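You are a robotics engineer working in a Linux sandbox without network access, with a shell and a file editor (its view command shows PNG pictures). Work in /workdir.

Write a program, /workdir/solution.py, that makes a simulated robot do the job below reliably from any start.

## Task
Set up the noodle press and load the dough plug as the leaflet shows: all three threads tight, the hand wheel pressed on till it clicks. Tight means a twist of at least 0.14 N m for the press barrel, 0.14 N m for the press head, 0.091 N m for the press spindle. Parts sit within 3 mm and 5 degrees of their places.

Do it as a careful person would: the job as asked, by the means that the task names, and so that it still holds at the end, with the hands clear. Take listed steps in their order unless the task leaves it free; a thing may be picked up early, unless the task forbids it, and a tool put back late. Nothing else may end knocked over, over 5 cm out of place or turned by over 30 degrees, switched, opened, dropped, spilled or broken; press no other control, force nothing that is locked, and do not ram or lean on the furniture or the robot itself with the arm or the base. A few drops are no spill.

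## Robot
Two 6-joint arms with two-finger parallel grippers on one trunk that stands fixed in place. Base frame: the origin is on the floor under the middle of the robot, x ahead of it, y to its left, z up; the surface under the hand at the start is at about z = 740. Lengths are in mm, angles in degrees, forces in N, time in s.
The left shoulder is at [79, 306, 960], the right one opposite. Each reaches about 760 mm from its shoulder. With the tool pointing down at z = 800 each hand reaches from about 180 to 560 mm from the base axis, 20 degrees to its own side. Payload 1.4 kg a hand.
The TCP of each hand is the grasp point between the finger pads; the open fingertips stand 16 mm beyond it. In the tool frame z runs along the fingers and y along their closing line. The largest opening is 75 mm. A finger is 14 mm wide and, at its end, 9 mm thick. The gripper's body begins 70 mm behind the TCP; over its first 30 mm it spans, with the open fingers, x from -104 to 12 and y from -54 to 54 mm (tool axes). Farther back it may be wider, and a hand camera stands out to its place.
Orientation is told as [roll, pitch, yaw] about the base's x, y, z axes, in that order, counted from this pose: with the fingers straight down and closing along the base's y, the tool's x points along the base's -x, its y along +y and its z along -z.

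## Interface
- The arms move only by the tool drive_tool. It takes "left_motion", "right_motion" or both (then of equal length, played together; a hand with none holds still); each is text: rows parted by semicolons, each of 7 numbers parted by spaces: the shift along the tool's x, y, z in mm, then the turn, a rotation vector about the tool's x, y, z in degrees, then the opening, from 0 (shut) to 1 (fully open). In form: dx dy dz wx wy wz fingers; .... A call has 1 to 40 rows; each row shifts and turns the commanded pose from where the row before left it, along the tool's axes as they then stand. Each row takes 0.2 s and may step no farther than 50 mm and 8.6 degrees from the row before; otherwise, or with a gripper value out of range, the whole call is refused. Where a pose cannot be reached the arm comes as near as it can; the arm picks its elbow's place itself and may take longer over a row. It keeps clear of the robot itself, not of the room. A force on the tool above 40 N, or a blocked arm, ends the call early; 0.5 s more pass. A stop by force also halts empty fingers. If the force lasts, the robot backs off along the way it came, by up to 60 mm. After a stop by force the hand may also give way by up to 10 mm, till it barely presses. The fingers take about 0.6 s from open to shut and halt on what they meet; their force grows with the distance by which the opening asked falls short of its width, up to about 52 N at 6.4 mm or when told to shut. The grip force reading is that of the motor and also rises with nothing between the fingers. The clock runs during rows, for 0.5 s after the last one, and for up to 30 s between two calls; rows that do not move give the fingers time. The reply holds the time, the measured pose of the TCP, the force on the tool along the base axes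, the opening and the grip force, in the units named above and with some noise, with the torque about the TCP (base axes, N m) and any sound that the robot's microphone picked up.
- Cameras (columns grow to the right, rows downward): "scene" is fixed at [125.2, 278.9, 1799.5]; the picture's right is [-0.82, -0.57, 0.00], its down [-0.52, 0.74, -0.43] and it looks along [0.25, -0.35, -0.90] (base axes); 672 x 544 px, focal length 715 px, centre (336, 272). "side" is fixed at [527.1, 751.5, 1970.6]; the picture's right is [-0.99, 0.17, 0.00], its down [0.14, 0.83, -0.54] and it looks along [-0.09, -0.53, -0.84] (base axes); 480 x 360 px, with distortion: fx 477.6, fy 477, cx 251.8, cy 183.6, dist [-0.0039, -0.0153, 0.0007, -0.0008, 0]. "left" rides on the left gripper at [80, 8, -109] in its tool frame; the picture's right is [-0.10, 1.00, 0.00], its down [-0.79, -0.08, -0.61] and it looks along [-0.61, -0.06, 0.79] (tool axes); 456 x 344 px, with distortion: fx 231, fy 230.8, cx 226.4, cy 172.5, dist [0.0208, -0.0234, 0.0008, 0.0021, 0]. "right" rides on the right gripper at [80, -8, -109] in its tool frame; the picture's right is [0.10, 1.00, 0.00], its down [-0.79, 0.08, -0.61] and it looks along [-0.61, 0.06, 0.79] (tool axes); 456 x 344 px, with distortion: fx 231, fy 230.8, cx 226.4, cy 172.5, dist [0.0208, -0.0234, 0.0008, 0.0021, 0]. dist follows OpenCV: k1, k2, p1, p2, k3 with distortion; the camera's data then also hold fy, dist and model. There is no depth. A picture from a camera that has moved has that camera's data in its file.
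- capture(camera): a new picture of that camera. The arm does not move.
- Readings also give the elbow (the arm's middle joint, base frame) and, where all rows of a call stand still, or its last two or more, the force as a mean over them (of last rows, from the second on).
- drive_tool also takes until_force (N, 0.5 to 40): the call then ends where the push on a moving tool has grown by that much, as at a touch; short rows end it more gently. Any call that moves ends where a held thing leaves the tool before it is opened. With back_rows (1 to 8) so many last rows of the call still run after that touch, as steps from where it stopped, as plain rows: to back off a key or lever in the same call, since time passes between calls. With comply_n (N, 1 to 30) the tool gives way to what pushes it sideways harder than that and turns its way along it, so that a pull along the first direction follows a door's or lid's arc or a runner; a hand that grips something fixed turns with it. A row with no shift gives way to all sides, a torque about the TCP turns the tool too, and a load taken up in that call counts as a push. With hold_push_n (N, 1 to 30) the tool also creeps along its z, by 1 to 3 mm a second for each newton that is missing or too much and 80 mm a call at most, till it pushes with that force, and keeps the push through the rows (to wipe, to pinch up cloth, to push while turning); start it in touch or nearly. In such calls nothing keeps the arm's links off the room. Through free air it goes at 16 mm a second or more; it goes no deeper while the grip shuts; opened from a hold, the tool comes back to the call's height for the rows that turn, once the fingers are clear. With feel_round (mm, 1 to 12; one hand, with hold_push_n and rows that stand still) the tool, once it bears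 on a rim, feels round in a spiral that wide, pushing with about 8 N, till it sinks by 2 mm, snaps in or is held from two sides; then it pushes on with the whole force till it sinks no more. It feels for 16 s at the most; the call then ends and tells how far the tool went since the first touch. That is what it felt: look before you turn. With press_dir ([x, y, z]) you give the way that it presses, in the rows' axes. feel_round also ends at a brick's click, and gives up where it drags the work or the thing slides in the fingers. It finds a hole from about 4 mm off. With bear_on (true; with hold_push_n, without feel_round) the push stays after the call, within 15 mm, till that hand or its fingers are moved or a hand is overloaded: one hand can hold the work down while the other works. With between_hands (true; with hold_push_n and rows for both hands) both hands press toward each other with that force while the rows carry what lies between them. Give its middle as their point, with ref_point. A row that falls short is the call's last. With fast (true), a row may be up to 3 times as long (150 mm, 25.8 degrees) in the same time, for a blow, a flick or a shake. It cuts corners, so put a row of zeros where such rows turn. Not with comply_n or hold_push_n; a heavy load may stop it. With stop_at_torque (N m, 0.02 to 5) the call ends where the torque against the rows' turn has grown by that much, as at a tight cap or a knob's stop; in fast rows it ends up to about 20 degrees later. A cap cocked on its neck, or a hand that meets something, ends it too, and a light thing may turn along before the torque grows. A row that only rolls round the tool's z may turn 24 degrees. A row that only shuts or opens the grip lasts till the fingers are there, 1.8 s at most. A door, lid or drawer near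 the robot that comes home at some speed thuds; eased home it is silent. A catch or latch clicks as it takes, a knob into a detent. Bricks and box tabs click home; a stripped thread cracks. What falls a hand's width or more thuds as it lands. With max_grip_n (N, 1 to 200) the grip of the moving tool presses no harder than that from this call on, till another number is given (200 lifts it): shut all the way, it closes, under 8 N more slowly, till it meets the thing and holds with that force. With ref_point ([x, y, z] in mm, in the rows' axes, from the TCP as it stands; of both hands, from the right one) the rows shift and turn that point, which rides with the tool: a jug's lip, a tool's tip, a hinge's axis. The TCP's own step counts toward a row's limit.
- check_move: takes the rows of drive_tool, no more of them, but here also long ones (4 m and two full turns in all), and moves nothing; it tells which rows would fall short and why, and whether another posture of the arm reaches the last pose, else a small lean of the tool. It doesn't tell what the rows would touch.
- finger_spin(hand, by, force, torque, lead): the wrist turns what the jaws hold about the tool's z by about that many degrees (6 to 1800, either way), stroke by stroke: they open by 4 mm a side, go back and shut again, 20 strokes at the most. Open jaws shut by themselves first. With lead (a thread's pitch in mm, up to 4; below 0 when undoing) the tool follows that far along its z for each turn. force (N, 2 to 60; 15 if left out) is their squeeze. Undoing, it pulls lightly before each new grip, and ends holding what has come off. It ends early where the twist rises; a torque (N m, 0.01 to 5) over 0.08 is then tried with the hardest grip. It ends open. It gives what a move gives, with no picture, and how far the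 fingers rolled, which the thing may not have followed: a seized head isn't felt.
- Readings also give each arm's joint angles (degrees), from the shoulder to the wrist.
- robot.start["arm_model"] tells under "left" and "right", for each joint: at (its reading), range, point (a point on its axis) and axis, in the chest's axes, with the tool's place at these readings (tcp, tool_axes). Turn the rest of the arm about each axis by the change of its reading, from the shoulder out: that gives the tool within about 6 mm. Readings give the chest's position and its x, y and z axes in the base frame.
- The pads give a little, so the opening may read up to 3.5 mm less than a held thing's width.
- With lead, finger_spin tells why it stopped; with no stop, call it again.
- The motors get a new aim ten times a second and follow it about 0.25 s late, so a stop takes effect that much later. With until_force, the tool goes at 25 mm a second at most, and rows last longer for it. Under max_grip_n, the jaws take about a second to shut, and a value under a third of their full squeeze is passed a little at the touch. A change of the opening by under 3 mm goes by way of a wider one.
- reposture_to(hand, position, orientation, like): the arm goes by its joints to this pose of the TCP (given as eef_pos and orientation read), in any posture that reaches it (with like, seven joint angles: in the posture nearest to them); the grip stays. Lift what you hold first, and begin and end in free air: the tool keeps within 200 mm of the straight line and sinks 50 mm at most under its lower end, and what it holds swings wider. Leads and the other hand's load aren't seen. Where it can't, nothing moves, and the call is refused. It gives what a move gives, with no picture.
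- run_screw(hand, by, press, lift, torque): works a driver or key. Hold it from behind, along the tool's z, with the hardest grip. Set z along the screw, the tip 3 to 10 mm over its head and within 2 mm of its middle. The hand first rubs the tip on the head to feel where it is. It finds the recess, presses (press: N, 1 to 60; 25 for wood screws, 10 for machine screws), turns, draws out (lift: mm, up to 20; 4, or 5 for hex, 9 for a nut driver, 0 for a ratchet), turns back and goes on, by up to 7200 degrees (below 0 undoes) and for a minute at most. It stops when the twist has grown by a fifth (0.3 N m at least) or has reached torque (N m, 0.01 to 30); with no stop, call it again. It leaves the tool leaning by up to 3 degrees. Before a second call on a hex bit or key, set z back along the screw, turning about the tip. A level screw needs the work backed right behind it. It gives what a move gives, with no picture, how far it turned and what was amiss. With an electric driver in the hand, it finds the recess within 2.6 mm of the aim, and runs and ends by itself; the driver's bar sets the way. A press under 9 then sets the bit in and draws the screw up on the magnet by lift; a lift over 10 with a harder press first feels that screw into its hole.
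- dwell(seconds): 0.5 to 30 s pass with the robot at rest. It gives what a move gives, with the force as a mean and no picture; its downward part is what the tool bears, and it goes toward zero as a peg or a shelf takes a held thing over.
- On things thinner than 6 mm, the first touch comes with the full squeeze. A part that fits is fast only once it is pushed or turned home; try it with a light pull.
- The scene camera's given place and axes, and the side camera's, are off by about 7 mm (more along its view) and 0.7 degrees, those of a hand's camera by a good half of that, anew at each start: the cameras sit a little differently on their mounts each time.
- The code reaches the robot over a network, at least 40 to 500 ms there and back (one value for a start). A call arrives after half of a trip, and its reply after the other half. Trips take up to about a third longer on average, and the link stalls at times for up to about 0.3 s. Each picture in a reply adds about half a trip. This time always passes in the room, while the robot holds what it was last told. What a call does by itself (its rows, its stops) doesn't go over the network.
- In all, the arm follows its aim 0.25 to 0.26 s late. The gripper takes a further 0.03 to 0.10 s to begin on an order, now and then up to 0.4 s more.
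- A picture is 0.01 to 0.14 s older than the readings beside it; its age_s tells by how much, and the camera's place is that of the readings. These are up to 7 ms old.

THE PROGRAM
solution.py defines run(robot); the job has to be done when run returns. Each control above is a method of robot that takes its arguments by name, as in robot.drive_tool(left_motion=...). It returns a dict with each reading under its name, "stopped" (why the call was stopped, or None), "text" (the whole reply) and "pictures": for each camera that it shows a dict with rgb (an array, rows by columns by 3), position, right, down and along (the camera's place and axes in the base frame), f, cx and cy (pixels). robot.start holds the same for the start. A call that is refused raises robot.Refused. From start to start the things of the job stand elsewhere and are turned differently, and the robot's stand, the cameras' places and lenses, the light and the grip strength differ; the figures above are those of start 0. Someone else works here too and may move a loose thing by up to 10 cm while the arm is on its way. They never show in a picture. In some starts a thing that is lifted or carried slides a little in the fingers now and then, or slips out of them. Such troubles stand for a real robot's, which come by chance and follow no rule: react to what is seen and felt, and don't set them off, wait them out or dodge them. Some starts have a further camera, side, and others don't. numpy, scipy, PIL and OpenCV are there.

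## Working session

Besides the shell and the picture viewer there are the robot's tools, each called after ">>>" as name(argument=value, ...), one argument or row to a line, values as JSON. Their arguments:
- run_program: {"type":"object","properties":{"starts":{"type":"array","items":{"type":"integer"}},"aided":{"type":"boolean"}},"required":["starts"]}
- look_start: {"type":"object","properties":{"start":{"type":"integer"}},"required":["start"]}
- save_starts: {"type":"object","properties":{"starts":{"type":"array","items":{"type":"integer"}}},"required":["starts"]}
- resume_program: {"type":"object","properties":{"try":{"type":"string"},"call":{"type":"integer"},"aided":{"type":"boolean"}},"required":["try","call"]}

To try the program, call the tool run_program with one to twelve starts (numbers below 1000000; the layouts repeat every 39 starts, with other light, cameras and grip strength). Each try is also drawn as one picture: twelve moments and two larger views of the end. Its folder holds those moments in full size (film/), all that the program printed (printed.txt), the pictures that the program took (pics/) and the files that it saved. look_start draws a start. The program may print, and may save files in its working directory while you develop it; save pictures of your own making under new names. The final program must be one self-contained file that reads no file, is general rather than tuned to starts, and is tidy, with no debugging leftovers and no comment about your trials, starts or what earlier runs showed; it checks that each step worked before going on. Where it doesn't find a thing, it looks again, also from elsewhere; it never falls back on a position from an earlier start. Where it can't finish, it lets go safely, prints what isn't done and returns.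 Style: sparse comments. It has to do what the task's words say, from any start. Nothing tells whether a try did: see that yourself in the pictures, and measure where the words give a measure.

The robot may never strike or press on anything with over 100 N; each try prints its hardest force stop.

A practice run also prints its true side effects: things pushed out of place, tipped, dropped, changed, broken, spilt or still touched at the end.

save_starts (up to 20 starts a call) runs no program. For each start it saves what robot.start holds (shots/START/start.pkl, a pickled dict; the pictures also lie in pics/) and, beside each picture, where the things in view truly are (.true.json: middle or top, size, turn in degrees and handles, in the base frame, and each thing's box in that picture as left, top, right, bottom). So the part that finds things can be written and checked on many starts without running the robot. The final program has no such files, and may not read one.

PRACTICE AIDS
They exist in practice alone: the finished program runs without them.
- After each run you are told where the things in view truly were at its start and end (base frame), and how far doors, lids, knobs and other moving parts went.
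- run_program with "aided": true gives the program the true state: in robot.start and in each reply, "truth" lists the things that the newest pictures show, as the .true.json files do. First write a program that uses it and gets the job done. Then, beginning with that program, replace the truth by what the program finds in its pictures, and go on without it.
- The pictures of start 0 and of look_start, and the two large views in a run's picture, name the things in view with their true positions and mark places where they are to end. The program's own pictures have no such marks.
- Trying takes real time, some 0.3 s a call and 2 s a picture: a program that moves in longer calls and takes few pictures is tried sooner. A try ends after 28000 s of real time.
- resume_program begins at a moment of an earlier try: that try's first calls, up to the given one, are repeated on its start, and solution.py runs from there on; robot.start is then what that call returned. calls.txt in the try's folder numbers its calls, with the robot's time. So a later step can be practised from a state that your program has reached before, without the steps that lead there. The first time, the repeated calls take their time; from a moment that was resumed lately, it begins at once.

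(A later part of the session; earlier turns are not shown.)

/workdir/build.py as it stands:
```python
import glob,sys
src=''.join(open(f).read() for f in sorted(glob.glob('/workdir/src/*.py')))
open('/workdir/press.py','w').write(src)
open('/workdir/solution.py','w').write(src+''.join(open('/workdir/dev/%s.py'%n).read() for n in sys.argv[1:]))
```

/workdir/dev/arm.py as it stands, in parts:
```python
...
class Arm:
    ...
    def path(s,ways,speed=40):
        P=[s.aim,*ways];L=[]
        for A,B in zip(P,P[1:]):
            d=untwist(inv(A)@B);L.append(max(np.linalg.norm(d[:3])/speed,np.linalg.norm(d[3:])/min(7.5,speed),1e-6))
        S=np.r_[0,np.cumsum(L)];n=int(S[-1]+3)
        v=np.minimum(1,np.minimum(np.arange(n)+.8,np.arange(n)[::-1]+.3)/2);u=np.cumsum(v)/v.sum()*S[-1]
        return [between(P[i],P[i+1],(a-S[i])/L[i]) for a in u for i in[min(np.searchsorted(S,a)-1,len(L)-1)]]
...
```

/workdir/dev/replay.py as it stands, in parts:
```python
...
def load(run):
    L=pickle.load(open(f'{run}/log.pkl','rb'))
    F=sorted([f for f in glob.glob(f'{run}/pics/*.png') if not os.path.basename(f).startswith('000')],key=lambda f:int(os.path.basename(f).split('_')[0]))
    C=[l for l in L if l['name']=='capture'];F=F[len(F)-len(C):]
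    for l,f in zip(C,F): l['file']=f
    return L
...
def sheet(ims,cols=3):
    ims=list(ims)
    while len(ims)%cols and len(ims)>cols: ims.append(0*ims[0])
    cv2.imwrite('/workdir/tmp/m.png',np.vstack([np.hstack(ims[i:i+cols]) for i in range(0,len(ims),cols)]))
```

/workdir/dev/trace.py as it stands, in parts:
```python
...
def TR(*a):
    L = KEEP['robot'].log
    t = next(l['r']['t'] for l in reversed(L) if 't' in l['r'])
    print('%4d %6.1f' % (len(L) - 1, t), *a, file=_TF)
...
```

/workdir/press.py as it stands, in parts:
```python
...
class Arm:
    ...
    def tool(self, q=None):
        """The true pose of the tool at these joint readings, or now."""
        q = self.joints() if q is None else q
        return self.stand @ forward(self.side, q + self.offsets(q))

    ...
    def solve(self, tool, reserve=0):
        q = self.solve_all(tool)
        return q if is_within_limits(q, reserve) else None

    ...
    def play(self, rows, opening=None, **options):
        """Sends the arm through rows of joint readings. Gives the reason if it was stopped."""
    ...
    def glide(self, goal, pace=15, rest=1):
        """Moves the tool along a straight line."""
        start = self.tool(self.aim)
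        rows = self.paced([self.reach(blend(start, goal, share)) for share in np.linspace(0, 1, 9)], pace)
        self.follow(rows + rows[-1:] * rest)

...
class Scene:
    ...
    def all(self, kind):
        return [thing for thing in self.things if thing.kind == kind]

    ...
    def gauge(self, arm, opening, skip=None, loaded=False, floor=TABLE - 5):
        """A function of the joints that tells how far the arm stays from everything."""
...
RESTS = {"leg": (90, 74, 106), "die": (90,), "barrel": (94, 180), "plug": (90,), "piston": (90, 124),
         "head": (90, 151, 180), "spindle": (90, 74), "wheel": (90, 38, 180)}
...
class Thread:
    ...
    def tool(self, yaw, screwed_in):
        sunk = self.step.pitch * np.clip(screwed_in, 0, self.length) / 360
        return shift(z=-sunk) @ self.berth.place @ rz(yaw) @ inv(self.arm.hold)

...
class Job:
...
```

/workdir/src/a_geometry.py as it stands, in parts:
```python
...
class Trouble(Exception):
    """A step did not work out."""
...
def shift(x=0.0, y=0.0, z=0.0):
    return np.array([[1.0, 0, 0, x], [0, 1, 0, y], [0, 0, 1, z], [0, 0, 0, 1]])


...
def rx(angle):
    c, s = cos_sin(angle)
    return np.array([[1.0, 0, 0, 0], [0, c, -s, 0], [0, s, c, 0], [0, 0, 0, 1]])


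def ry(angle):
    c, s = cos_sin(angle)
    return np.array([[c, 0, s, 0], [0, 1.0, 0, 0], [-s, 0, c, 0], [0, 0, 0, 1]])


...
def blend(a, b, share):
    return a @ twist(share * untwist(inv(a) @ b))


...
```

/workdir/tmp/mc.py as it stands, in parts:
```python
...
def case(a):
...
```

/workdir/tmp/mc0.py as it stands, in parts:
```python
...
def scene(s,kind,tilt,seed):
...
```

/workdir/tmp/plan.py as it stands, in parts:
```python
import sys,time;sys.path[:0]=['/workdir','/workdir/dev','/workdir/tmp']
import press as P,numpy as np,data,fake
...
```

```bash
cd /workdir; grep -c TROUBLE runs/03[5-8]*/trace.txt | grep -v ":0"; for f in runs/03[5-8]*/trace.txt; do grep -m2 "TROUBLE" $f | cut -c1-110 | sed "s#^#${f:5:11} #"; done
```

```text
runs/035_start18/trace.txt:3
runs/035_start25/trace.txt:21
runs/035_start3/trace.txt:1
runs/035_start5/trace.txt:4
runs/037_start18/trace.txt:16
runs/037_start25/trace.txt:21
runs/037_start26/trace.txt:1
runs/037_start27/trace.txt:1
runs/037_start34/trace.txt:10
runs/037_start37/trace.txt:23
runs/038_start25/trace.txt:22
runs/038_start37/trace.txt:20
runs/038_start41/trace.txt:19
runs/038_start43/trace.txt:21
runs/038_start45/trace.txt:13
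035_start18  730 1418.6 line_up TROUBLE the wheel cannot be brought to its place
035_start18  730 1418.6 put TROUBLE the wheel cannot be brought to its place
035_start25  540 1146.8 take_hold TROUBLE the spindle could not be reached
035_start25  540 1146.8 transfer TROUBLE the spindle could not be reached
035_start3/  111  229.5 check TROUBLE the dish does not sit right
035_start5/  108  235.4 check TROUBLE the dish does not sit right
035_start5/  265  570.4 line_up TROUBLE the right arm stopped in row 11 (right hand): the held thing left the tool; the co
037_start18  681 1373.7 feel_round TROUBLE the right arm stopped in row 11 (right hand): the arm was blocked; the commande
037_start18  681 1373.7 snap TROUBLE the right arm stopped in row 11 (right hand): the arm was blocked; the commanded pose
037_start25  541 1151.5 take_hold TROUBLE the spindle could not be reached
037_start25  541 1151.5 transfer TROUBLE the spindle could not be reached
037_start26  234  487.6 transfer TROUBLE the right arm stopped in row 9 (right hand): the held thing left the tool; the co
037_start27  198  453.7 transfer TROUBLE the leg slipped out
037_start34  513 1290.7 take_hold TROUBLE the wheel could not be reached
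037_start34  513 1290.7 transfer TROUBLE the wheel could not be reached
037_start37  840 1972.1 feel_round TROUBLE the right arm stopped in row 11 (right hand): the arm was blocked; the commande
037_start37  840 1972.1 snap TROUBLE the right arm stopped in row 11 (right hand): the arm was blocked; the commanded pose
038_start25  490  998.3 transfer TROUBLE the right arm stopped in row 9 (right hand): the held thing left the tool; the co
038_start25  600 1246.3 take_hold TROUBLE the spindle could not be reached
038_start37  485  988.2 transfer TROUBLE the left arm stopped in row 9 (left hand): the held thing left the tool; the comm
038_start37  502 1038.3 take_hold TROUBLE the spindle could not be reached
038_start41  334  694.4 line_up TROUBLE the left arm stopped in row 3 (left hand): the held thing left the tool; the comma
038_start41  334  694.4 put TROUBLE the left arm stopped in row 3 (left hand): the held thing left the tool; the commanded
038_start43  273  611.4 take_hold TROUBLE the barrel could not be reached
038_start43  273  611.4 transfer TROUBLE the barrel could not be reached
038_start45  309  647.0 check TROUBLE the die does not sit right
038_start45  392  840.2 take_hold TROUBLE the die could not be gripped
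```

```bash
cd /workdir; cat > dev/drops.py <<'EOF'

# ---- practice harness: lets parts fall on purpose (not part of the final program) ----
_pick0 = Job.pick
_DROP = {}
def _pick(j, step, thing, berth):
    arm = _pick0(j, step, thing, berth)
    if not _DROP:
        rng = _DROP['rng'] = np.random.default_rng(int(abs(j.link.robot.start['right_contact_force'][0] * 977 + j.link.robot.start['left_eef_pos'][0] * 31)) + DROP_SEED)
        _DROP['kinds'] = list(rng.choice(DROP_KINDS, DROP_COUNT, replace=False)); TR('DROPS', _DROP['kinds'])
    rng = _DROP['rng']
    if step.kind in _DROP['kinds']:
        _DROP['kinds'].remove(step.kind)
        gap = j.scene.gauge(arm, step.opening, thing, True); here = arm.tool(arm.aim)
        for k in range(200):
            ang = rng.uniform(30, 65) * rng.choice([-1, 1]) * (step.kind in RESTS) * (k < 150)
            goal = shift(*rng.normal(0, 8, 2), rng.uniform(5, 25)) @ here @ (ry(ang) if rng.random() < .6 else rx(ang * .8))
            Q = [arm.solve(blend(here, goal, s), 2) for s in (.3, .6, 1)]
            if all(q is not None and gap(q) > 4 for q in Q):
                arm.glide(goal, 10); break
        arm.play([arm.aim] * 4, step.opening); arm.play([arm.aim] * 2, 0)
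        TR('DROP', step.kind, '%.0f' % ang)
        raise Trouble('the %s was let fall for practice' % step.kind)
    return arm
Job.pick = _pick
DROP_SEED, DROP_COUNT = 0, 4
DROP_KINDS = ['leg', 'die', 'barrel', 'plug', 'piston', 'head', 'spindle', 'wheel']
EOF
cat > tmp/mcq.py <<'EOF'
from mc import *
def f(a):
    r=case(a)
    if r: print(*r[:6],r[6][:2,3].round(),round(r[7]),flush=True)
rng=np.random.default_rng(int(sys.argv[1]))
jobs=[(int(rng.integers(39)),k,t,i) for i in range(9) for k in P.RESTS for t in P.RESTS[k] if not(k=='leg' and t!=90)]
for _ in Pool(2).imap_unordered(f,jobs): pass
EOF
OMP_NUM_THREADS=1 timeout 400 python tmp/mcq.py 1 2>&1 | cut -c1-120; pkill -f mcq.py
```

```text
18 leg 90 0 False ['inf'] [693. 269.] 0
29 barrel 94 0 True ['P8', '8', '2'] [606.  85.] 10
19 die 90 0 True ['2', '8'] [ 289. -331.] 21
37 barrel 180 0 True ['10', '10', '2'] [474. -51.] 15
1 plug 90 0 True ['P2', '7'] [ 485. -239.] 8
5 piston 90 0 True ['4', '9'] [535.  66.] 11
36 head 90 0 True ['21', '3'] [ 439. -239.] 9
9 head 151 0 True ['P4', '7', '8', '4'] [ 580. -221.] 16
32 piston 124 0 False ['inf'] [ 458. -448.] 47
12 head 180 0 True ['10', '7', '3'] [473. -94.] 17
16 spindle 74 0 True ['9', '3'] [ 589. -220.] 6
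33 spindle 90 0 True ['2', '7', '4'] [349. 343.] 19
32 wheel 38 0 True ['4'] [ 448. -285.] 0
10 wheel 90 0 False ['inf'] [488. -89.] 40
15 leg 90 1 True ['5', '8'] [455. 368.] 8
25 die 90 1 True ['7'] [ 211. -453.] 0
21 barrel 94 1 True ['8', '2'] [503. -23.] 4
3 barrel 180 1 True ['19', '8', '2'] [ 410. -350.] 9
1 plug 90 1 True ['P4', '7'] [ 401. -186.] 5
33 piston 90 1 True ['P5', '8'] [280. -75.] 8
10 wheel 180 0 False ['P2', 'P1', 'P1', 'P1', 'inf'] [ 406. -102.] 84
32 head 90 1 True ['1', '8', '3'] [440. -89.] 13
20 head 151 1 True ['4', '8', '3'] [ 358. -269.] 13
29 piston 124 1 False ['inf'] [607.  60.] 57
31 head 180 1 True ['10', '8', '3'] [ 393. -348.] 16
17 spindle 74 1 True ['3', '7', '4'] [504.  14.] 14
12 spindle 90 1 True ['2', '8', '3'] [489.  67.] 18
4 wheel 38 1 True ['3'] [465. -94.] 0
30 wheel 90 1 True ['13'] [ 339. -267.] 12
4 leg 90 2 False ['inf'] [410. 394.] 1
17 die 90 2 True ['5', '7'] [ 442. -287.] 15
38 barrel 94 2 True ['6', '8', '1'] [ 541. -454.] 9
5 barrel 180 2 True ['8', '8', '2'] [ 391. -259.] 9
14 plug 90 2 True ['1', '8'] [ 486. -405.] 5
15 piston 90 2 True ['1', '7'] [ 471. -405.] 4
35 piston 124 2 True ['4', '11'] [ 408. -273.] 3
11 wheel 180 1 False ['P2', 'P2', 'P2', 'P2', 'inf'] [ 534. -214.] 68
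7 head 90 2 True ['1', '8', '4'] [ 429. -279.] 23
19 head 151 2 True ['5', '8', '3'] [ 419. -421.] 11
0 spindle 90 2 True ['2', '7', '4'] [227.  34.] 17
10 head 180 2 True ['10', '10', '3'] [ 361. -337.] 22
29 spindle 74 2 True ['6', '4'] [591. 190.] 7
10 wheel 38 2 True ['4'] [427. -69.] 0
2 wheel 90 2 False ['inf'] [573. -82.] 26
18 leg 90 3 True ['5', '8'] [587. 343.] 7
4 die 90 3 True ['4', '9'] [ 380. -211.] 9
38 barrel 94 3 True ['1', '8', '1'] [ 427. -333.] 9
```

```bash
cd /workdir; python build.py hook trace wraps drops; python -c "import solution"
```

```text
(no output)
```

>>> run_program(
  starts=[43,45,41,37],
  aided=true,
)

```text
start 43: the program ran to its end; ended at 4223 s after 1396 calls; force stops 0; side effects: none; picture: runs/039_start43/film.png
truly, at the start (base frame, mm): press foot middle [295.0, 33.0, 756.0], turned -78.0 degrees; noodle dish middle [299.0, 213.0, 754.0], turned -94.0 degrees; press leg middle [447.0, 425.0, 790.0], turned -83.0 degrees; press leg middle [453.0, 375.0, 790.0], turned -83.0 degrees; press leg middle [460.0, 326.0, 790.0], turned -83.0 degrees; press cradle middle [308.0, 374.0, 748.0], turned -159.0 degrees; noodle die middle [368.0, -197.0, 749.0], turned 7.0 degrees; dough plug middle [418.0, -298.0, 760.0], turned 175.0 degrees; piston middle [236.0, -113.0, 755.0], turned 77.0 degrees; press barrel middle [207.0, -208.0, 778.0], turned -121.0 degrees; press head middle [443.0, -190.0, 757.0], turned 10.0 degrees; press spindle middle [460.0, 163.0, 767.0], turned -15.0 degrees; hand wheel middle [449.0, -53.0, 753.0], turned -113.0 degrees; dough saucer middle [264.0, -330.0, 747.0], turned -90.0 degrees; pin rack middle [457.0, 351.0, 753.0], turned -83.0 degrees; leaflet middle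 [635.0, -10.0, 873.0], turned -91.0 degrees
truly, at the end (base frame, mm): press foot middle [295.0, 33.0, 756.0], turned -78.0 degrees; noodle dish middle [295.0, 32.0, 768.0], turned -76.0 degrees; press leg middle [251.0, 83.0, 798.0], turned -158.0 degrees; press leg middle [359.0, 47.0, 798.0], turned -149.0 degrees; press leg middle [274.0, -29.0, 798.0], turned 138.0 degrees; press cradle middle [289.0, 18.0, 837.0], turned 162.0 degrees; noodle die middle [295.0, 33.0, 846.0], turned 6.0 degrees; dough plug middle [418.0, -294.0, 760.0], turned 176.0 degrees; piston middle [236.0, -113.0, 755.0], turned 77.0 degrees; press barrel middle [191.0, -350.0, 767.0], turned 16.0 degrees; press head middle [437.0, -187.0, 757.0], turned 11.0 degrees; press spindle middle [460.0, 163.0, 767.0], turned -15.0 degrees; hand wheel middle [449.0, -53.0, 753.0], turned -113.0 degrees; dough saucer middle [314.0, -376.0, 747.0], turned -101.0 degrees; chilli paste pot middle [244.0, 605.0, 753.0], turned -90.0 degrees; pin rack middle [455.0, 350.0, 753.0], turned -83.0 degrees
Trying again, as the leg was let fall for practice.
Trying again, as the right arm stopped in row 9 (right hand): the held thing left the tool; the commanded pose is now the measured one.
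Trying again, as the die was let fall for practice.
Trying again, as the die could not be reached.
Trying again, as the die could not be reached.
Trying again, as the die could not be gripped.
Trying again, as the die could not be gripped.
Trying again, as the die could not be gripped.
Trying again, as the barrel could not be gripped.
Trying again, as the barrel was let fall for practice.
Trying again, as the barrel has fallen and was not found.
Trying again, as the barrel was not found.
Trying again, as the barrel could not be reached.
Trying again, as the barrel could not be reached.
Trying again, as the barrel could not be reached.
Trying again, as the barrel could not be reached.
Trying again, as the barrel could not be reached.
Trying again, as the barrel could not be reached.
Stopped, as the barrel could not be fitted. Not fitted: barrel, plug, piston, head, spindle, wheel.
cpu 1250 calls 1397

start 45: the program ran to its end; ended at 2198 s after 805 calls; force stops 0; side effects: none; picture: runs/039_start45/film.png
truly, at the start (base frame, mm): press foot middle [363.0, -208.0, 756.0], turned -1.0 degrees; noodle dish middle [399.0, -4.0, 754.0], turned 118.0 degrees; press leg middle [566.0, 265.0, 790.0], turned -87.0 degrees; press leg middle [569.0, 215.0, 790.0], turned -87.0 degrees; press leg middle [571.0, 165.0, 790.0], turned -87.0 degrees; press cradle middle [442.0, 259.0, 748.0], turned -87.0 degrees; noodle die middle [339.0, -375.0, 749.0], turned 108.0 degrees; dough plug middle [324.0, -589.0, 760.0], turned 135.0 degrees; piston middle [441.0, -339.0, 755.0], turned 178.0 degrees; press barrel middle [482.0, -485.0, 778.0], turned 121.0 degrees; press head middle [515.0, -44.0, 757.0], turned 120.0 degrees; press spindle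 middle [439.0, 97.0, 767.0], turned 31.0 degrees; hand wheel middle [533.0, -280.0, 753.0], turned 85.0 degrees; chilli paste pot middle [344.0, 455.0, 753.0], turned -90.0 degrees; pot cap middle [434.0, 455.0, 745.0], turned -90.0 degrees; dough saucer middle [364.0, -480.0, 747.0], turned -90.0 degrees
truly, at the end (base frame, mm): press foot middle [363.0, -208.0, 756.0], turned -1.0 degrees; noodle dish middle [364.0, -209.0, 768.0], turned 57.0 degrees; press leg middle [365.0, -142.0, 799.0], turned -136.0 degrees; press leg middle [306.0, -240.0, 798.0], turned -158.0 degrees; press leg middle [420.0, -242.0, 798.0], turned -139.0 degrees; press cradle middle [377.0, -216.0, 837.0], turned -121.0 degrees; noodle die middle [364.0, -208.0, 846.0], turned 160.0 degrees; dough plug middle [361.0, -208.0, 875.0], turned 135.0 degrees; piston middle [363.0, -208.0, 910.0], turned -162.0 degrees; press barrel middle [363.0, -208.0, 876.0], turned 177.0 degrees; press head middle [363.0, -208.0, 923.0], turned 131.0 degrees; press spindle middle [363.0, -208.0, 954.0], turned -49.0 degrees; hand wheel middle [582.0, -225.0, 767.0], turned 146.0 degrees; chilli paste pot middle [344.0, 455.0, 753.0], turned -90.0 degrees; dough saucer middle [364.0, -480.0, 747.0], turned -90.0 degrees; pot cap middle [434.0, 455.0, 745.0], turned -90.0 degrees
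Trying again, as the die was let fall for practice.
Trying again, as the barrel was let fall for practice.
Trying again, as the spindle was let fall for practice.
Trying again, as a move is out of reach.
Trying again, as the wheel was let fall for practice.
Trying again, as the wheel could not be reached.
Trying again, as the wheel could not be reached.
Trying again, as the wheel could not be reached.
Trying again, as the wheel could not be reached.
Trying again, as the wheel could not be reached.
Trying again, as the wheel could not be reached.
Trying again, as the wheel could not be reached.
Trying again, as the wheel could not be reached.
Trying again, as the wheel could not be reached.
Stopped, as the wheel could not be fitted. Not fitted: wheel.
cpu 687 calls 806

start 41: the program ran to its end; ended at 776 s after 319 calls; force stops 0; side effects: none; picture: runs/039_start41/film.png
truly, at the start (base frame, mm): press foot middle [431.0, -39.0, 756.0], turned -11.0 degrees; noodle dish middle [353.0, 242.0, 754.0], turned 88.0 degrees; press leg middle [452.0, 273.0, 790.0], turned -72.0 degrees; press leg middle [467.0, 226.0, 790.0], turned -72.0 degrees; press leg middle [483.0, 178.0, 790.0], turned -72.0 degrees; press cradle middle [467.0, 424.0, 748.0], turned 10.0 degrees; noodle die middle [321.0, -194.0, 749.0], turned -63.0 degrees; dough plug middle [398.0, -190.0, 760.0], turned 83.0 degrees; piston middle [333.0, -278.0, 755.0], turned 131.0 degrees; press barrel middle [592.0, -284.0, 778.0], turned -129.0 degrees; press head middle [480.0, -204.0, 757.0], turned -13.0 degrees; press spindle middle [656.0, 252.0, 767.0], turned 105.0 degrees; hand wheel middle [586.0, -112.0, 753.0], turned -48.0 degrees; pin rack middle [475.0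, 202.0, 753.0], turned -72.0 degrees; dough saucer middle [364.0, -380.0, 747.0], turned -90.0 degrees; leaflet middle [738.0, 0.0, 873.0], turned -90.0 degrees
truly, at the end (base frame, mm): press foot middle [431.0, -39.0, 756.0], turned -11.0 degrees; noodle dish middle [432.0, -39.0, 768.0], turned 40.0 degrees; press leg middle [452.0, 274.0, 790.0], turned -72.0 degrees; press leg middle [467.0, 226.0, 790.0], turned -72.0 degrees; press leg middle [463.0, 192.0, 772.0], turned 50.0 degrees; press cradle middle [467.0, 424.0, 748.0], turned 10.0 degrees; noodle die middle [321.0, -194.0, 749.0], turned -63.0 degrees; dough plug middle [398.0, -190.0, 760.0], turned 83.0 degrees; piston middle [333.0, -278.0, 755.0], turned 131.0 degrees; press barrel middle [592.0, -284.0, 778.0], turned -129.0 degrees; press head middle [480.0, -204.0, 757.0], turned -13.0 degrees; press spindle middle [656.0, 252.0, 767.0], turned 105.0 degrees; hand wheel middle [586.0, -112.0, 753.0], turned -48.0 degrees; dough saucer middle [364.0, -380.0, 747.0], turned -90.0 degrees; chilli paste pot middle [344.0, 555.0, 753.0], turned -90.0 degrees; pot cap middle [434.0, 555.0, 745.0], turned -90.0 degrees
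Trying again, as the leg was let fall for practice.
Trying again, as the leg could not be reached.
Trying again, as the leg could not be reached.
Trying again, as the leg could not be reached.
Trying again, as the leg could not be reached.
Trying again, as the leg could not be reached.
Trying again, as the leg could not be reached.
Trying again, as the leg could not be reached.
Trying again, as the leg could not be reached.
Trying again, as the leg could not be reached.
Stopped, as the leg could not be fitted. Not fitted: leg, leg, leg, cradle, die, barrel, plug, piston, head, spindle, wheel.
cpu 239 calls 320

start 37: the program ran to its end; ended at 699 s after 253 calls; force stops 0; side effects: none; picture: runs/039_start37/film.png
truly, at the start (base frame, mm): press foot middle [415.0, 49.0, 756.0], turned -87.0 degrees; noodle dish middle [361.0, 219.0, 754.0], turned -101.0 degrees; press leg middle [581.0, 387.0, 790.0], turned -98.0 degrees; press leg middle [573.0, 338.0, 790.0], turned -98.0 degrees; press leg middle [566.0, 289.0, 790.0], turned -98.0 degrees; press cradle middle [371.0, 399.0, 748.0], turned 114.0 degrees; noodle die middle [369.0, -106.0, 749.0], turned 9.0 degrees; dough plug middle [357.0, -203.0, 760.0], turned 163.0 degrees; piston middle [562.0, 58.0, 755.0], turned -120.0 degrees; press barrel middle [452.0, -113.0, 778.0], turned 86.0 degrees; press head middle [484.0, -282.0, 757.0], turned -125.0 degrees; press spindle middle [613.0, 334.0, 767.0], turned 118.0 degrees; hand wheel middle [543.0, -163.0, 753.0], turned -50.0 degrees; chilli paste pot middle [344.0, 605.0, 753.0], turned -90.0 degrees; dough saucer middle [364.0, -330.0, 747.0], turned -90.0 degrees; pot cap middle [434.0, 605.0, 745.0], turned -90.0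 degrees
truly, at the end (base frame, mm): press foot middle [415.0, 49.0, 756.0], turned -87.0 degrees; noodle dish middle [415.0, 51.0, 768.0], turned -68.0 degrees; press leg middle [581.0, 388.0, 790.0], turned -99.0 degrees; press leg middle [573.0, 338.0, 790.0], turned -99.0 degrees; press leg middle [586.0, 296.0, 772.0], turned -98.0 degrees; press cradle middle [371.0, 399.0, 748.0], turned 114.0 degrees; noodle die middle [369.0, -106.0, 749.0], turned 9.0 degrees; dough plug middle [357.0, -203.0, 760.0], turned 163.0 degrees; piston middle [562.0, 58.0, 755.0], turned -120.0 degrees; press barrel middle [452.0, -113.0, 778.0], turned 86.0 degrees; press head middle [484.0, -282.0, 757.0], turned -125.0 degrees; press spindle middle [613.0, 334.0, 767.0], turned 118.0 degrees; hand wheel middle [543.0, -163.0, 753.0], turned -50.0 degrees; dough saucer middle [364.0, -330.0, 747.0], turned -90.0 degrees; pot cap middle [434.0, 605.0, 745.0], turned -90.0 degrees; pin rack middle [569.0, 314.0, 753.0], turned -99.0 degrees
Trying again, as the leg was let fall for practice.
Trying again, as the leg could not be reached.
Trying again, as the leg could not be reached.
Trying again, as the leg could not be reached.
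Trying again, as the leg could not be reached.
Trying again, as the leg could not be reached.
Trying again, as the leg could not be reached.
Trying again, as the leg could not be reached.
Trying again, as the leg could not be reached.
Trying again, as the leg could not be reached.
Stopped, as the leg could not be fitted. Not fitted: leg, leg, leg, cradle, die, barrel, plug, piston, head, spindle, wheel.
cpu 283 calls 254
```

```bash
cd /workdir; cat > tmp/tr.sh <<'EOF'
#!/bin/bash
# tr.sh RUN FROM TO : condensed trace
awk -v a=$2 -v b=$3 '$1>=a && $1<=b && $1 ~ /^[0-9]+$/' runs/${1%_*}_start${1#*_}/trace.txt | grep -v "    play [0-9]*  F\|transfer TROUBLE\|put TROUBLE\|  shut \|feel_round r" | awk '{ $2=""; print }' | uniq | cut -c1-${4:-175}
EOF
chmod +x tmp/tr.sh; for s in 41 37; do grep -n "DROP " runs/039_start$s/trace.txt; n=$(grep "DROP " runs/039_start$s/trace.txt | head -1 | awk '{print $1}'); tmp/tr.sh 039_$s $n $((n+45)) | head -24; done
```

```text
42: 209  403.3 DROP leg -33
209  DROP leg -33
209  recover !! leg true[463 192 764] t90 err[52.9 -46.4 41.1]
211  search !! leg cpu75
213  suspects q0.39/50 best0.70 of 26 ['[423.0 221.3 770.5] y140 l90.5', '[488.2 161.1 769.6] y138 l88.4'] true[463 192 764] t90 err[48.3 -53.8 -24.0]
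217  suspects q0.53/124 best0.80 of 22 ['[490.8 167.0 771.0] y140 l89.7', '[427.2 214.6 794.5] y143 l107.9'] true[463 192 764] t90 err[48.3 -53.8 -24.0]
217  suspects q0.23/123 best0.72 of 23 ['[496.5 176.6 791.6] y-33 l104.4', '[487.5 161.8 770.0] y134 l72.7'] true[463 192 764] t90 err[48.3 -53.8 -24.0]
217  examine q0.69/117 best0.80 of 16 None
221  suspects q0.49/123 best0.81 of 22 ['[490.8 167.0 770.4] y141 l89.2', '[427.8 213.7 794.9] y143 l109.1'] true[463 192 764] t90 err[48.3 -53.8 -24.0]
221  suspects q0.22/122 best0.71 of 22 ['[487.2 161.7 769.9] y134 l72.4', '[494.3 178.4 792.5] y-32 l107.0'] true[463 192 764] t90 err[48.3 -53.8 -24.0]
221  examine q0.81/124 best0.81 of 20 [490.9 167.0 770.0] y140 l89.6
221  search !! True [490.9 167.0 770.0] y140 l89.6 true[463 192 764] t90 err[27.9 -25.0 6.0] cpu94
221  look_for !! foot
224  track foot True q0.82/350 [428.2 -37.9 740.1] y80 l0.0 true[431 -39 740] t0 err[-2.8 1.1 0.1]
224  search !! leg cpu94
227  suspects q0.59/108 best0.79 of 26 ['[563.4 -115.0 745.6] y62 l72.3', '[488.3 166.9 775.1] y145 l77.2'] true[463 192 764] t90 err[27.9 -25.0 6.0]
232  suspects q0.49/123 best0.78 of 22 [] true[463 192 764] t90 err[27.9 -25.0 6.0]
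232  suspects q0.54/124 best0.77 of 23 ['[607.9 -53.4 770.8] y-115 l73.7', '[611.3 -55.8 768.6] y-123 l70.9'] true[463 192 764] t90 err[27.9 -25.0 6.0]
232  examine q0.53/76 best0.78 of 12 [611.8 -43.8 772.9] y-91 l88.9
232  search !! True [611.8 -43.8 772.9] y-91 l88.9 true[463 192 764] t90 err[148.8 -235.8 8.9] cpu109
232  take_hold TROUBLE the leg could not be reached
232  recover !! leg true[463 192 764] t90 err[148.8 -235.8 8.9]
232  look_for !! foot
234  track foot True q0.83/341 [428.9 -39.2 740.1] y79 l0.0 true[431 -39 740] t0 err[-2.1 -0.2 0.1]
236  suspects q0.71/123 best0.81 of 27 ['[620.8 -10.9 767.8] y108 l105.9', '[477.6 176.8 742.8] y110 l0.7'] true[463 192 764] t90 err[148.8 -235.8 8.9]
44: 119  238.1 DROP leg -58
119  DROP leg -58
119  recover !! leg true[586 296 765] t90 err[-19.1 -5.5 19.1]
121  search !! leg cpu50
123  suspects q0.64/115 best0.82 of 26 ['[571.3 301.1 746.6] y170 l91.4', '[838.3 357.0 745.0] y121 l73.3'] true[586 296 765] t90 err[33.9 -3.0 -25.0]
127  suspects q0.41/97 best0.88 of 23 ['[651.5 287.8 748.0] y-10 l91.1', '[636.9 288.6 767.2] y-11 l105.1'] true[586 296 765] t90 err[33.9 -3.0 -25.0]
127  suspects q0.48/124 best0.85 of 23 ['[659.6 288.3 748.2] y-10 l91.4', '[668.4 287.8 742.5] y176 l87.7'] true[586 296 765] t90 err[33.9 -3.0 -25.0]
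127  examine q0.79/57 best0.88 of 22 [651.7 287.7 748.2] y-10 l91.1
127  search !! True [651.7 287.7 748.2] y-10 l91.1 true[586 296 765] t90 err[65.7 -8.3 -16.8] cpu69
127  look_for !! foot
129  track foot True q0.81/405 [415.9 49.7 739.8] y123 l0.1 true[415 49 740] t0 err[0.9 0.7 -0.2]
129  search !! leg cpu70
131  suspects q0.59/124 best0.84 of 26 ['[654.3 288.6 748.7] y-10 l91.3', '[860.0 313.4 742.6] y130 l71.2'] true[586 296 765] t90 err[65.7 -8.3 -16.8]
135  suspects q0.09/124 best0.64 of 22 [] true[586 296 765] t90 err[65.7 -8.3 -16.8]
135  suspects q0.08/124 best0.82 of 22 ['[651.3 285.5 747.4] y-10 l90.6', '[819.0 312.5 766.8] y-117 l105.3'] true[586 296 765] t90 err[65.7 -8.3 -16.8]
135  examine q0.55/124 best0.84 of 12 None
137  suspects q0.29/64 best0.80 of 26 ['[590.0 405.6 737.8] y-0 l0.4', '[577.0 371.8 794.0] y-111 l105.3'] true[586 296 765] t90 err[65.7 -8.3 -16.8]
141  suspects q0.26/81 best0.80 of 23 ['[557.3 386.7 794.6] y-175 l106.2', '[636.5 391.5 771.3] y-177 l74.1'] true[586 296 765] t90 err[65.7 -8.3 -16.8]
141  suspects q0.38/88 best0.81 of 22 ['[604.7 439.7 772.2] y-112 l74.9', '[571.8 356.7 793.6] y-111 l104.7'] true[586 296 765] t90 err[65.7 -8.3 -16.8]
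141  examine q0.12/58 best0.86 of 16 None
145  suspects q0.23/75 best0.82 of 23 ['[560.7 387.7 794.2] y-176 l105.9', '[636.6 392.2 771.4] y-177 l74.0'] true[586 296 765] t90 err[65.7 -8.3 -16.8]
145  suspects q0.34/67 best0.83 of 22 ['[610.9 456.9 744.9] y-112 l72.1', '[578.1 371.0 772.6] y-110 l90.4'] true[586 296 765] t90 err[65.7 -8.3 -16.8]
145  examine q0.27/107 best0.83 of 16 None
148  suspects q0.82/54 best0.91 of 26 ['[763.5 312.2 769.3] y-142 l108.0', '[359.4 399.8 745.8] y-161 l89.9'] true[586 296 765] t90 err[65.7 -8.3 -16.8]
153  suspects q0.05/124 best0.60 of 22 [] true[586 296 765] t90 err[65.7 -8.3 -16.8]
```

```bash
cd /workdir; grep "DROP \|TROUBLE\|====" runs/039_start43/trace.txt | grep -v "transfer TROUBLE" | cut -c1-120 | uniq | head -40;  grep "DROP \|TROUBLE\|====" runs/039_start45/trace.txt | grep -v "transfer TROUBLE" | cut -c1-120 | uniq | head -30
```

```text
  70  134.6 fit_part ======== dish cpu42
 104  236.0 fit_part ======== leg cpu51
 118  266.1 DROP leg 56
 194  457.6 fit_part ======== leg cpu93
 224  522.4 fit_part ======== leg cpu97
 252  581.6 fit_part ======== cradle cpu102
 279  647.5 fit_part ======== die cpu115
 317  735.7 DROP die 35
 343  807.9 take_hold TROUBLE the die could not be reached
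 352  842.1 take_hold TROUBLE the die could not be reached
 406  985.8 take_hold TROUBLE the die could not be gripped
 446 1061.9 take_hold TROUBLE the die could not be gripped
 491 1156.9 take_hold TROUBLE the die could not be gripped
 549 1275.5 fit_part ======== barrel cpu215
 573 1319.1 take_hold TROUBLE the barrel could not be gripped
 592 1363.5 DROP barrel 47
 851 2255.8 recover TROUBLE the barrel has fallen and was not found
1097 3159.7 close_in TROUBLE the barrel was not found
1097 3159.7 take_hold TROUBLE the barrel was not found
1309 3930.1 take_hold TROUBLE the barrel could not be reached
1311 3936.3 take_hold TROUBLE the barrel could not be reached
1313 3939.2 take_hold TROUBLE the barrel could not be reached
1391 4209.2 take_hold TROUBLE the barrel could not be reached
1393 4215.1 take_hold TROUBLE the barrel could not be reached
1395 4218.0 take_hold TROUBLE the barrel could not be reached
1395 4218.0 fit_part TROUBLE the barrel could not be fitted
  70  110.5 fit_part ======== dish cpu41
 105  206.1 fit_part ======== leg cpu52
 152  298.7 fit_part ======== leg cpu63
 185  362.2 fit_part ======== leg cpu67
 219  426.8 fit_part ======== cradle cpu72
 252  517.3 fit_part ======== die cpu105
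 266  548.0 DROP die 44
 305  627.6 fit_part ======== barrel cpu122
 318  652.8 DROP barrel 43
 387  820.8 fit_part ======== plug cpu143
 417  882.9 fit_part ======== piston cpu150
 443  937.8 fit_part ======== head cpu159
 502 1078.3 fit_part ======== spindle cpu167
 519 1108.6 DROP spindle -49
 562 1277.2 close_in TROUBLE a move is out of reach
 562 1277.2 take_hold TROUBLE a move is out of reach
 707 1605.8 fit_part ======== wheel cpu268
 723 1637.5 DROP wheel -53
 758 1819.3 take_hold TROUBLE the wheel could not be reached
 760 1827.5 take_hold TROUBLE the wheel could not be reached
 762 1847.8 take_hold TROUBLE the wheel could not be reached
 780 1983.2 take_hold TROUBLE the wheel could not be reached
 782 1992.0 take_hold TROUBLE the wheel could not be reached
 784 2013.3 take_hold TROUBLE the wheel could not be reached
 799 2149.6 take_hold TROUBLE the wheel could not be reached
 802 2158.0 take_hold TROUBLE the wheel could not be reached
 804 2176.9 take_hold TROUBLE the wheel could not be reached
 804 2176.9 fit_part TROUBLE the wheel could not be fitted
```

```bash
cd /workdir; tmp/tr.sh 039_43 279 470 150 | grep -v "  load\|suspects" | head -70
```

```text
279  check q0.84/422 [-0.1 0.4 -1.0 -0.6 -0.0 -0.1] true[294 34 829] t0 err[-3.8 -2.1 0.1]
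279  fit_part ======== die cpu115
282  track die True q0.82/90 [366.9 -196.8 738.5] y0 l0.1 true[368 -197 740] t0 err[-1.1 0.2 -1.5]
282  track head True q0.84/184 [441.8 -188.8 739.8] y0 l0.1 true[443 -190 740] t0 err[-1.2 1.2 -0.2]
282  track plug True q0.82/138 [418.4 -297.0 740.7] y0 l0.1 true[418 -298 740] t0 err[0.4 1.0 0.7]
286  track die True q0.84/90 [367.7 -197.0 737.6] y0 l0.5 true[368 -197 740] t0 err[-0.3 -0.0 -2.4]
289  take_hold right tilt0 q[19 40 103 40 92 4] left[0.0 -0.8 1.7 -0.1 0.0 0.0]
290  play 9 !! n row 9 (right hand): the held thing left the tool F[-1 -1 0] Mz0.00 w9.5 z798.6 q5 3 lag[0.0 0.0 0.0 0.0 0.0 0.0] true[366 -197 740] t
290  recover !! die true[366 -197 740] t0 err[1.7 -0.0 -2.4]
292  search !! die cpu116
298  examine q0.77/91 best0.81 of 22 [364.9 -196.9 736.7] y0 l0.5
298  search !! True [364.9 -196.9 736.7] y0 l0.5 true[366 -197 740] t0 err[-1.1 0.1 -3.3] cpu123
299  look_for !! cradle
302  track cradle True q0.84/496 [290.3 30.6 827.5] y13 l0.4 true[294 34 829] t0 err[-3.8 -3.1 -1.5]
305  track die True q0.84/90 [364.6 -196.4 737.5] y0 l0.3 true[366 -197 740] t0 err[-1.4 0.6 -2.5]
305  track head True q0.85/178 [441.6 -188.7 739.8] y0 l0.0 true[443 -190 740] t0 err[-1.4 1.3 -0.2]
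305  track plug True q0.83/137 [418.1 -296.8 740.7] y0 l0.1 true[418 -298 740] t0 err[0.1 1.2 0.7]
308  track die True q0.83/90 [365.5 -197.4 737.4] y0 l0.6 true[366 -197 740] t0 err[-0.5 -0.4 -2.6]
312  take_hold right tilt0 q[19 40 104 39 92 4] left[0.3 0.1 -0.6 0.1 0.3 -0.2]
317  DROP die 35
317  recover !! die true[404 -213 736] t45 err[-41.2 14.5 32.2]
319  search !! die cpu126
325  examine q0.90/27 best0.81 of 6 None
329  examine q0.72/71 best0.81 of 22 [397.1 -213.6 762.1] y139 l93.2
329  search !! True [397.1 -213.6 762.1] y139 l93.2 true[404 -213 736] t45 err[-6.9 -0.6 26.1] cpu133
329  look_for !! cradle
332  track cradle True q0.85/492 [290.3 30.5 827.2] y13 l0.7 true[294 34 829] t0 err[-3.8 -3.2 -1.8]
335  track die False q0.71/52 [397.1 -213.6 762.1] y139 l93.2 true[404 -213 736] t45 err[-6.9 -0.6 26.1]
335  look_for !! die
337  track die True q0.70/70 [396.7 -212.9 762.5] y140 l94.8 true[404 -213 736] t45 err[-7.3 0.1 26.5]
337  close_in !! False
339  track die False q0.71/52 [396.7 -212.9 762.5] y140 l94.8 true[404 -213 736] t45 err[-7.3 0.1 26.5]
339  look_for !! die
341  track die True q0.65/72 [396.3 -213.1 762.6] y139 l95.3 true[404 -213 736] t45 err[-7.7 -0.1 26.6]
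341  close_in !! False
343  track die True q0.75/53 [432.3 -211.9 759.9] y139 l91.8 true[404 -213 736] t45 err[28.3 1.1 23.9]
343  close_in !! False
343  take_hold TROUBLE the die could not be reached
343  recover !! die true[404 -213 736] t45 err[28.3 1.1 23.9]
344  look_for !! cradle
347  track cradle True q0.84/495 [290.4 30.5 827.0] y13 l0.8 true[294 34 829] t0 err[-3.7 -3.2 -2.0]
350  track die False q0.70/70 [432.3 -211.9 759.9] y139 l91.8 true[404 -213 736] t45 err[28.3 1.1 23.9]
350  look_for !! die
352  track die True q0.76/82 [400.9 -213.0 740.6] y-0 l0.7 true[404 -213 736] t45 err[-3.1 -0.0 4.6]
352  close_in !! False
352  take_hold TROUBLE the die could not be reached
352  recover !! die true[404 -213 736] t45 err[-3.1 -0.0 4.6]
352  look_for !! cradle
355  track cradle True q0.85/493 [290.2 30.4 827.0] y13 l0.8 true[294 34 829] t0 err[-3.9 -3.3 -2.0]
358  track die False q0.52/86 best0.53 of 2 [400.9 -213.0 740.6] y-0 l0.7 true[404 -213 736] t45 err[-3.1 -0.0 4.6]
358  look_for !! die
360  track die True q0.75/86 best0.75 of 2 [401.2 -214.8 741.5] y-0 l0.4 true[404 -213 736] t45 err[-2.8 -1.8 5.5]
360  close_in !! False
362  track die False q0.57/74 best0.60 of 2 [401.2 -214.8 741.5] y-0 l0.4 true[404 -213 736] t45 err[-2.8 -1.8 5.5]
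362  look_for !! die
364  track die True q0.76/86 best0.76 of 2 [400.7 -214.0 743.3] y-0 l0.2 true[404 -213 736] t45 err[-3.3 -1.0 7.3]
364  close_in !! False
366  track die False q0.52/88 best0.55 of 2 [400.7 -214.0 743.3] y-0 l0.2 true[404 -213 736] t45 err[-3.3 -1.0 7.3]
366  look_for !! die
368  track die True q0.78/88 [400.3 -214.9 745.4] y-0 l0.6 true[404 -213 736] t45 err[-3.7 -1.9 9.4]
368  close_in !! False
370  track die False q0.54/74 best0.55 of 2 [400.3 -214.9 745.4] y-0 l0.6 true[404 -213 736] t45 err[-3.7 -1.9 9.4]
370  look_for !! die
372  track die True q0.81/90 [400.1 -214.1 746.7] y-0 l1.1 true[404 -213 736] t45 err[-3.9 -1.1 10.7]
372  close_in !! False
374  track die False q0.50/91 best0.54 of 2 [400.1 -214.1 746.7] y-0 l1.1 true[404 -213 736] t45 err[-3.9 -1.1 10.7]
374  look_for !! die
376  track die True q0.79/90 [400.1 -214.6 747.3] y-0 l1.3 true[404 -213 736] t45 err[-3.9 -1.6 11.3]
376  close_in !! False
378  track die False q0.58/69 best0.66 of 3 [400.1 -214.6 747.3] y-0 l1.3 true[404 -213 736] t45 err[-3.9 -1.6 11.3]
```

```bash
cd /workdir; tmp/tr.sh 039_43 549 640 165 | grep -v "suspects\|track [hpsdw]" | head -36; echo; tmp/tr.sh 039_45 519 707 150 | grep -v "suspects\|track [hpdwcfb]\|track sau\|   play" | head -64
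```

```text
549  check q0.88/64 [0.3 -0.5 -0.7 0.3 -1.1 0.0] true[295 33 837] t0 err[-4.6 -1.4 -0.4]
549  fit_part ======== barrel cpu215
551  track barrel False q0.36/292 best0.36 of 5 [206.9 -211.3 740.0] y-0 l0.0 true[207 -208 740] t0 err[-0.1 -3.3 0.0]
551  look_for !! barrel
553  track barrel True q0.85/300 [205.0 -212.9 741.5] y-0 l0.3 true[207 -208 740] t0 err[-2.0 -4.9 1.5]
553  close_in !! False
555  track barrel False q0.38/292 best0.38 of 5 [205.0 -212.9 741.5] y-0 l0.3 true[207 -208 740] t0 err[-2.0 -4.9 1.5]
555  look_for !! barrel
557  track barrel True q0.84/302 [205.0 -213.1 741.5] y-0 l0.3 true[207 -208 740] t0 err[-2.0 -5.1 1.5]
557  close_in !! False
559  track barrel False q0.37/292 best0.37 of 5 [205.0 -213.1 741.5] y-0 l0.3 true[207 -208 740] t0 err[-2.0 -5.1 1.5]
559  look_for !! barrel
561  track barrel True q0.84/302 [205.0 -212.9 741.3] y0 l0.4 true[207 -208 740] t0 err[-2.0 -4.9 1.3]
561  close_in !! False
563  track barrel False q0.37/292 best0.37 of 5 [205.0 -212.9 741.3] y0 l0.4 true[207 -208 740] t0 err[-2.0 -4.9 1.3]
563  look_for !! barrel
565  track barrel True q0.85/302 [205.0 -213.0 741.7] y0 l0.3 true[207 -208 740] t0 err[-2.0 -5.0 1.7]
565  close_in !! False
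567  track barrel False q0.38/292 best0.38 of 5 [205.0 -213.0 741.7] y0 l0.3 true[207 -208 740] t0 err[-2.0 -5.0 1.7]
567  look_for !! barrel
569  track barrel True q0.82/302 [205.0 -213.1 741.6] y0 l0.3 true[207 -208 740] t0 err[-2.0 -5.1 1.6]
569  close_in !! False
571  track barrel False q0.38/292 best0.38 of 5 [205.0 -213.1 741.6] y0 l0.3 true[207 -208 740] t0 err[-2.0 -5.1 1.6]
571  look_for !! barrel
573  track barrel True q0.85/302 [204.9 -212.9 741.3] y0 l0.3 true[207 -208 740] t0 err[-2.1 -4.9 1.3]
573  close_in !! False
573  take_hold TROUBLE the barrel could not be gripped
573  recover !! barrel true[207 -208 740] t0 err[-2.1 -4.9 1.3]
573  look_for !! cradle
576  track cradle True q0.83/393 [290.4 30.6 827.1] y13 l0.3 true[294 34 829] t0 err[-3.7 -3.1 -1.9]
579  track barrel True q0.84/298 [204.8 -212.4 741.4] y0 l0.3 true[207 -208 740] t0 err[-2.2 -4.4 1.4]
584  track barrel True q0.83/305 [205.4 -213.1 741.2] y-0 l0.2 true[207 -208 740] t0 err[-1.6 -5.1 1.2]
587  take_hold right tilt10 q[26 17 133 43 90 11] left[0.1 -0.6 0.7 0.1 0.0 -0.2]
589  load q0.79/275 best0.79 of 81 d [0.9 0.4 0.6 0.4 -1.1 0.0] [208.7 -211.8 774.3] y0 l1.7 true[210 -208 772] t1 err[-1.3 -3.8 2.3]
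592  DROP barrel 47
592  recover !! barrel true[180 -353 735] t94 err[28.7 141.2 39.3]

519  DROP spindle -49
519  recover !! spindle true[366 22 739] t90 err[68.2 71.8 27.2]
521  search !! spindle cpu169
529  examine q0.29/88 best0.30 of 2 None
533  examine q0.74/16 best0.75 of 12 None
544  examine q0.42/128 best0.42 of 2 None
548  examine q0.37/121 best0.37 of 2 None
556  examine q0.71/114 best0.77 of 8 [347.2 3.4 750.3] y-134 l90.1
556  search !! True [347.2 3.4 750.3] y-134 l90.1 true[366 22 739] t90 err[-18.8 -18.6 11.3] cpu218
556  look_for !! head
562  track spindle True q0.79/122 [341.7 3.4 752.1] y-139 l99.4 true[366 22 739] t90 err[-24.3 -18.6 13.1]
562  close_in TROUBLE a move is out of reach
562  take_hold TROUBLE a move is out of reach
562  recover !! spindle true[366 22 739] t90 err[-24.3 -18.6 13.1]
563  look_for !! head
568  track spindle True q0.86/114 [344.2 4.9 750.5] y-135 l93.6 true[366 22 739] t90 err[-21.8 -17.1 11.5]
573  track spindle True q0.84/112 [345.3 5.7 750.2] y-131 l91.9 true[366 22 739] t90 err[-20.7 -16.3 11.2]
577  take_hold right tilt4 q[46 59 66 51 90 8] left[0.3 -0.6 -0.9 -0.3 0.1 0.0]
579  load q0.74/74 best0.76 of 81 !! slid d [0.0 -1.7 2.1 -1.7 0.8 -0.1] [344.7 2.9 780.4] y-141 l93.6 true[364 19 767] t91 err[-19.3 -16.1 13.4]
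579  put !! halt Step w26 [349.0 -12.2 753.0] y60 l90.0
581  load q0.79/73 best0.81 of 81 !! slid d [0.7 -0.1 0.1 0.3 -1.7 -0.0] [349.6 -15.3 787.1] y69 l88.9 true[363 5 775] t88 err[-13.4 -20.3 12.1]
587  load q0.78/73 best0.82 of 81 !! slid d [-3.6 0.7 -2.5 1.1 1.3 0.1] [346.5 -14.8 765.9] y-120 l91.1 true[361 8 750] t89 err[-14.5 -22.8 15.9]
587  line_up (0, None) tilt5 q[46 53 75 48 89 -10] bias[0.5 -1.2 0.9 -0.5 0.3 -0.1]
593  sink True off[-0.9 -0.4 -1.2] F[1 0 1] Mz0.01 w24.7 z757.3 true[361 10 737] t89 err[-12.9 -22.6 15.2]
599  track spindle True q0.70/127 [346.5 -12.7 751.9] y118 l89.8 true[362 10 737] t90 err[-15.5 -22.7 14.9]
605  track spindle True q0.77/129 [346.1 -13.3 748.5] y-132 l91.7 true[362 10 737] t90 err[-15.9 -23.3 11.5]
612  take_hold left tilt38 q[22 54 93 38 50 80] left[-2.9 0.7 2.3 -0.2 -0.7 0.0]
614  load q0.76/89 best0.76 of 81 d [0.5 -0.5 -0.5 0.1 -0.8 -0.1] [336.7 -10.3 770.7] y162 l90.4 true[353 13 759] t89 err[-16.3 -23.3 11.7]
614  put !! halt Step w26 [362.7 11.6 740.0] y0 l0.0
616  load q0.84/87 best0.84 of 81 d [-2.6 0.3 0.2 -0.1 1.8 0.1] [356.5 14.9 768.9] y-39 l3.3 true[358 14 769] t1 err[-1.5 0.9 -0.1]
622  load q0.82/87 best0.82 of 81 d [0.1 0.0 -0.1 0.1 0.2 -0.0] [363.0 11.5 750.9] y-40 l0.2 true[362 10 751] t2 err[1.0 1.5 -0.1]
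622  line_up (320, None) tilt55 q[44 25 144 -44 92 2] bias[-0.6 -1.8 0.1 0.2 -0.6 -0.6]
627  sink True off[-2.6 0.7 -0.8] F[-2 1 2] Mz-0.01 w24.8 z780.4 true[360 12 740] t2 err[-0.4 0.6 -1.0]
633  track spindle True q0.89/114 [360.0 10.8 738.7] y-40 l0.2 true[361 10 740] t0 err[-1.0 0.8 -1.3]
637  track spindle True q0.89/116 [360.6 11.2 738.5] y-40 l0.2 true[361 10 740] t0 err[-0.4 1.2 -1.5]
640  take_hold right tilt20 q[45 38 100 23 88 -2] left[0.0 0.2 -0.1 0.2 -0.2 0.1]
642  load q0.85/83 best0.86 of 81 d [0.4 0.8 0.7 0.4 0.5 -0.1] [359.7 8.7 770.1] y-41 l0.7 true[360 8 771] t1 err[-0.3 0.7 -0.9]
642  put berth [362.2 -207.9 939.3] y40 l0.0
645  load q0.88/83 best0.88 of 81 d [0.0 0.2 -0.3 -0.3 0.2 -0.1] [363.8 -207.3 977.1] y-21 l0.9 true[364 -208 978] t1 err[-0.2 0.7 -0.9]
649  load q0.88/83 best0.89 of 81 d [0.1 -0.1 -0.2 -0.4 -0.1 0.0] [362.0 -209.4 948.4] y-20 l0.7 true[363 -212 950] t1 err[-1.0 2.6 -1.6]
649  line_up (300, (310, 180)) tilt20 q[14 5 95 70 74 -53] bias[0.3 -0.5 0.1 0.1 0.1 0.1]
655  sink True off[-1.6 -0.5 -0.7] F[1 1 1] Mz0.02 w24.7 z983.2 true[360 -210 940] t1 err[-0.0 2.0 -1.0]
699  play 19 (right hand): the torque grew by the amount asked F[0 0 -2] Mz0.06 w24.4 z972.1 q5 37 lag[0.0 0.0 0.0 0.0 0.0 0.0] true[363 -206 927] t0 
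703  tighten True 1129 true[362 -206 927] t0 err[-0.0 -3.4 21.4]
706  check
707  check q0.84/101 [0.9 0.1 0.8 1.0 -0.3 -0.0] true[363 -208 927] t0 err[-1.0 0.6 0.7]
707  fit_part ======== wheel cpu268
```

```bash
cd /workdir; cat > tmp/vv.py <<'EOF'
import sys;sys.path[:0]=['/workdir','/workdir/dev']
from replay import *
ims=[]
for a in sys.argv[1:]:
    r,ns=a.split(':');L=load('runs/%s_start%s'%tuple(r.split('_')))
    for n in map(int,ns.split(',')):
        while 'file' not in L[n]: n-=1
        im=(255*(cv2.imread(L[n]['file'])/255)**.75).astype(np.uint8);cv2.putText(im,'%s:%d'%(r,n),(5,18),0,.55,(0,255,255),2);ims.append(im)
sheet(ims,3)
EOF
python tmp/vv.py 039_43:551,579,596,598 039_41:217,232 039_37:127,135 039_45:740
```

```text
(no output)
```

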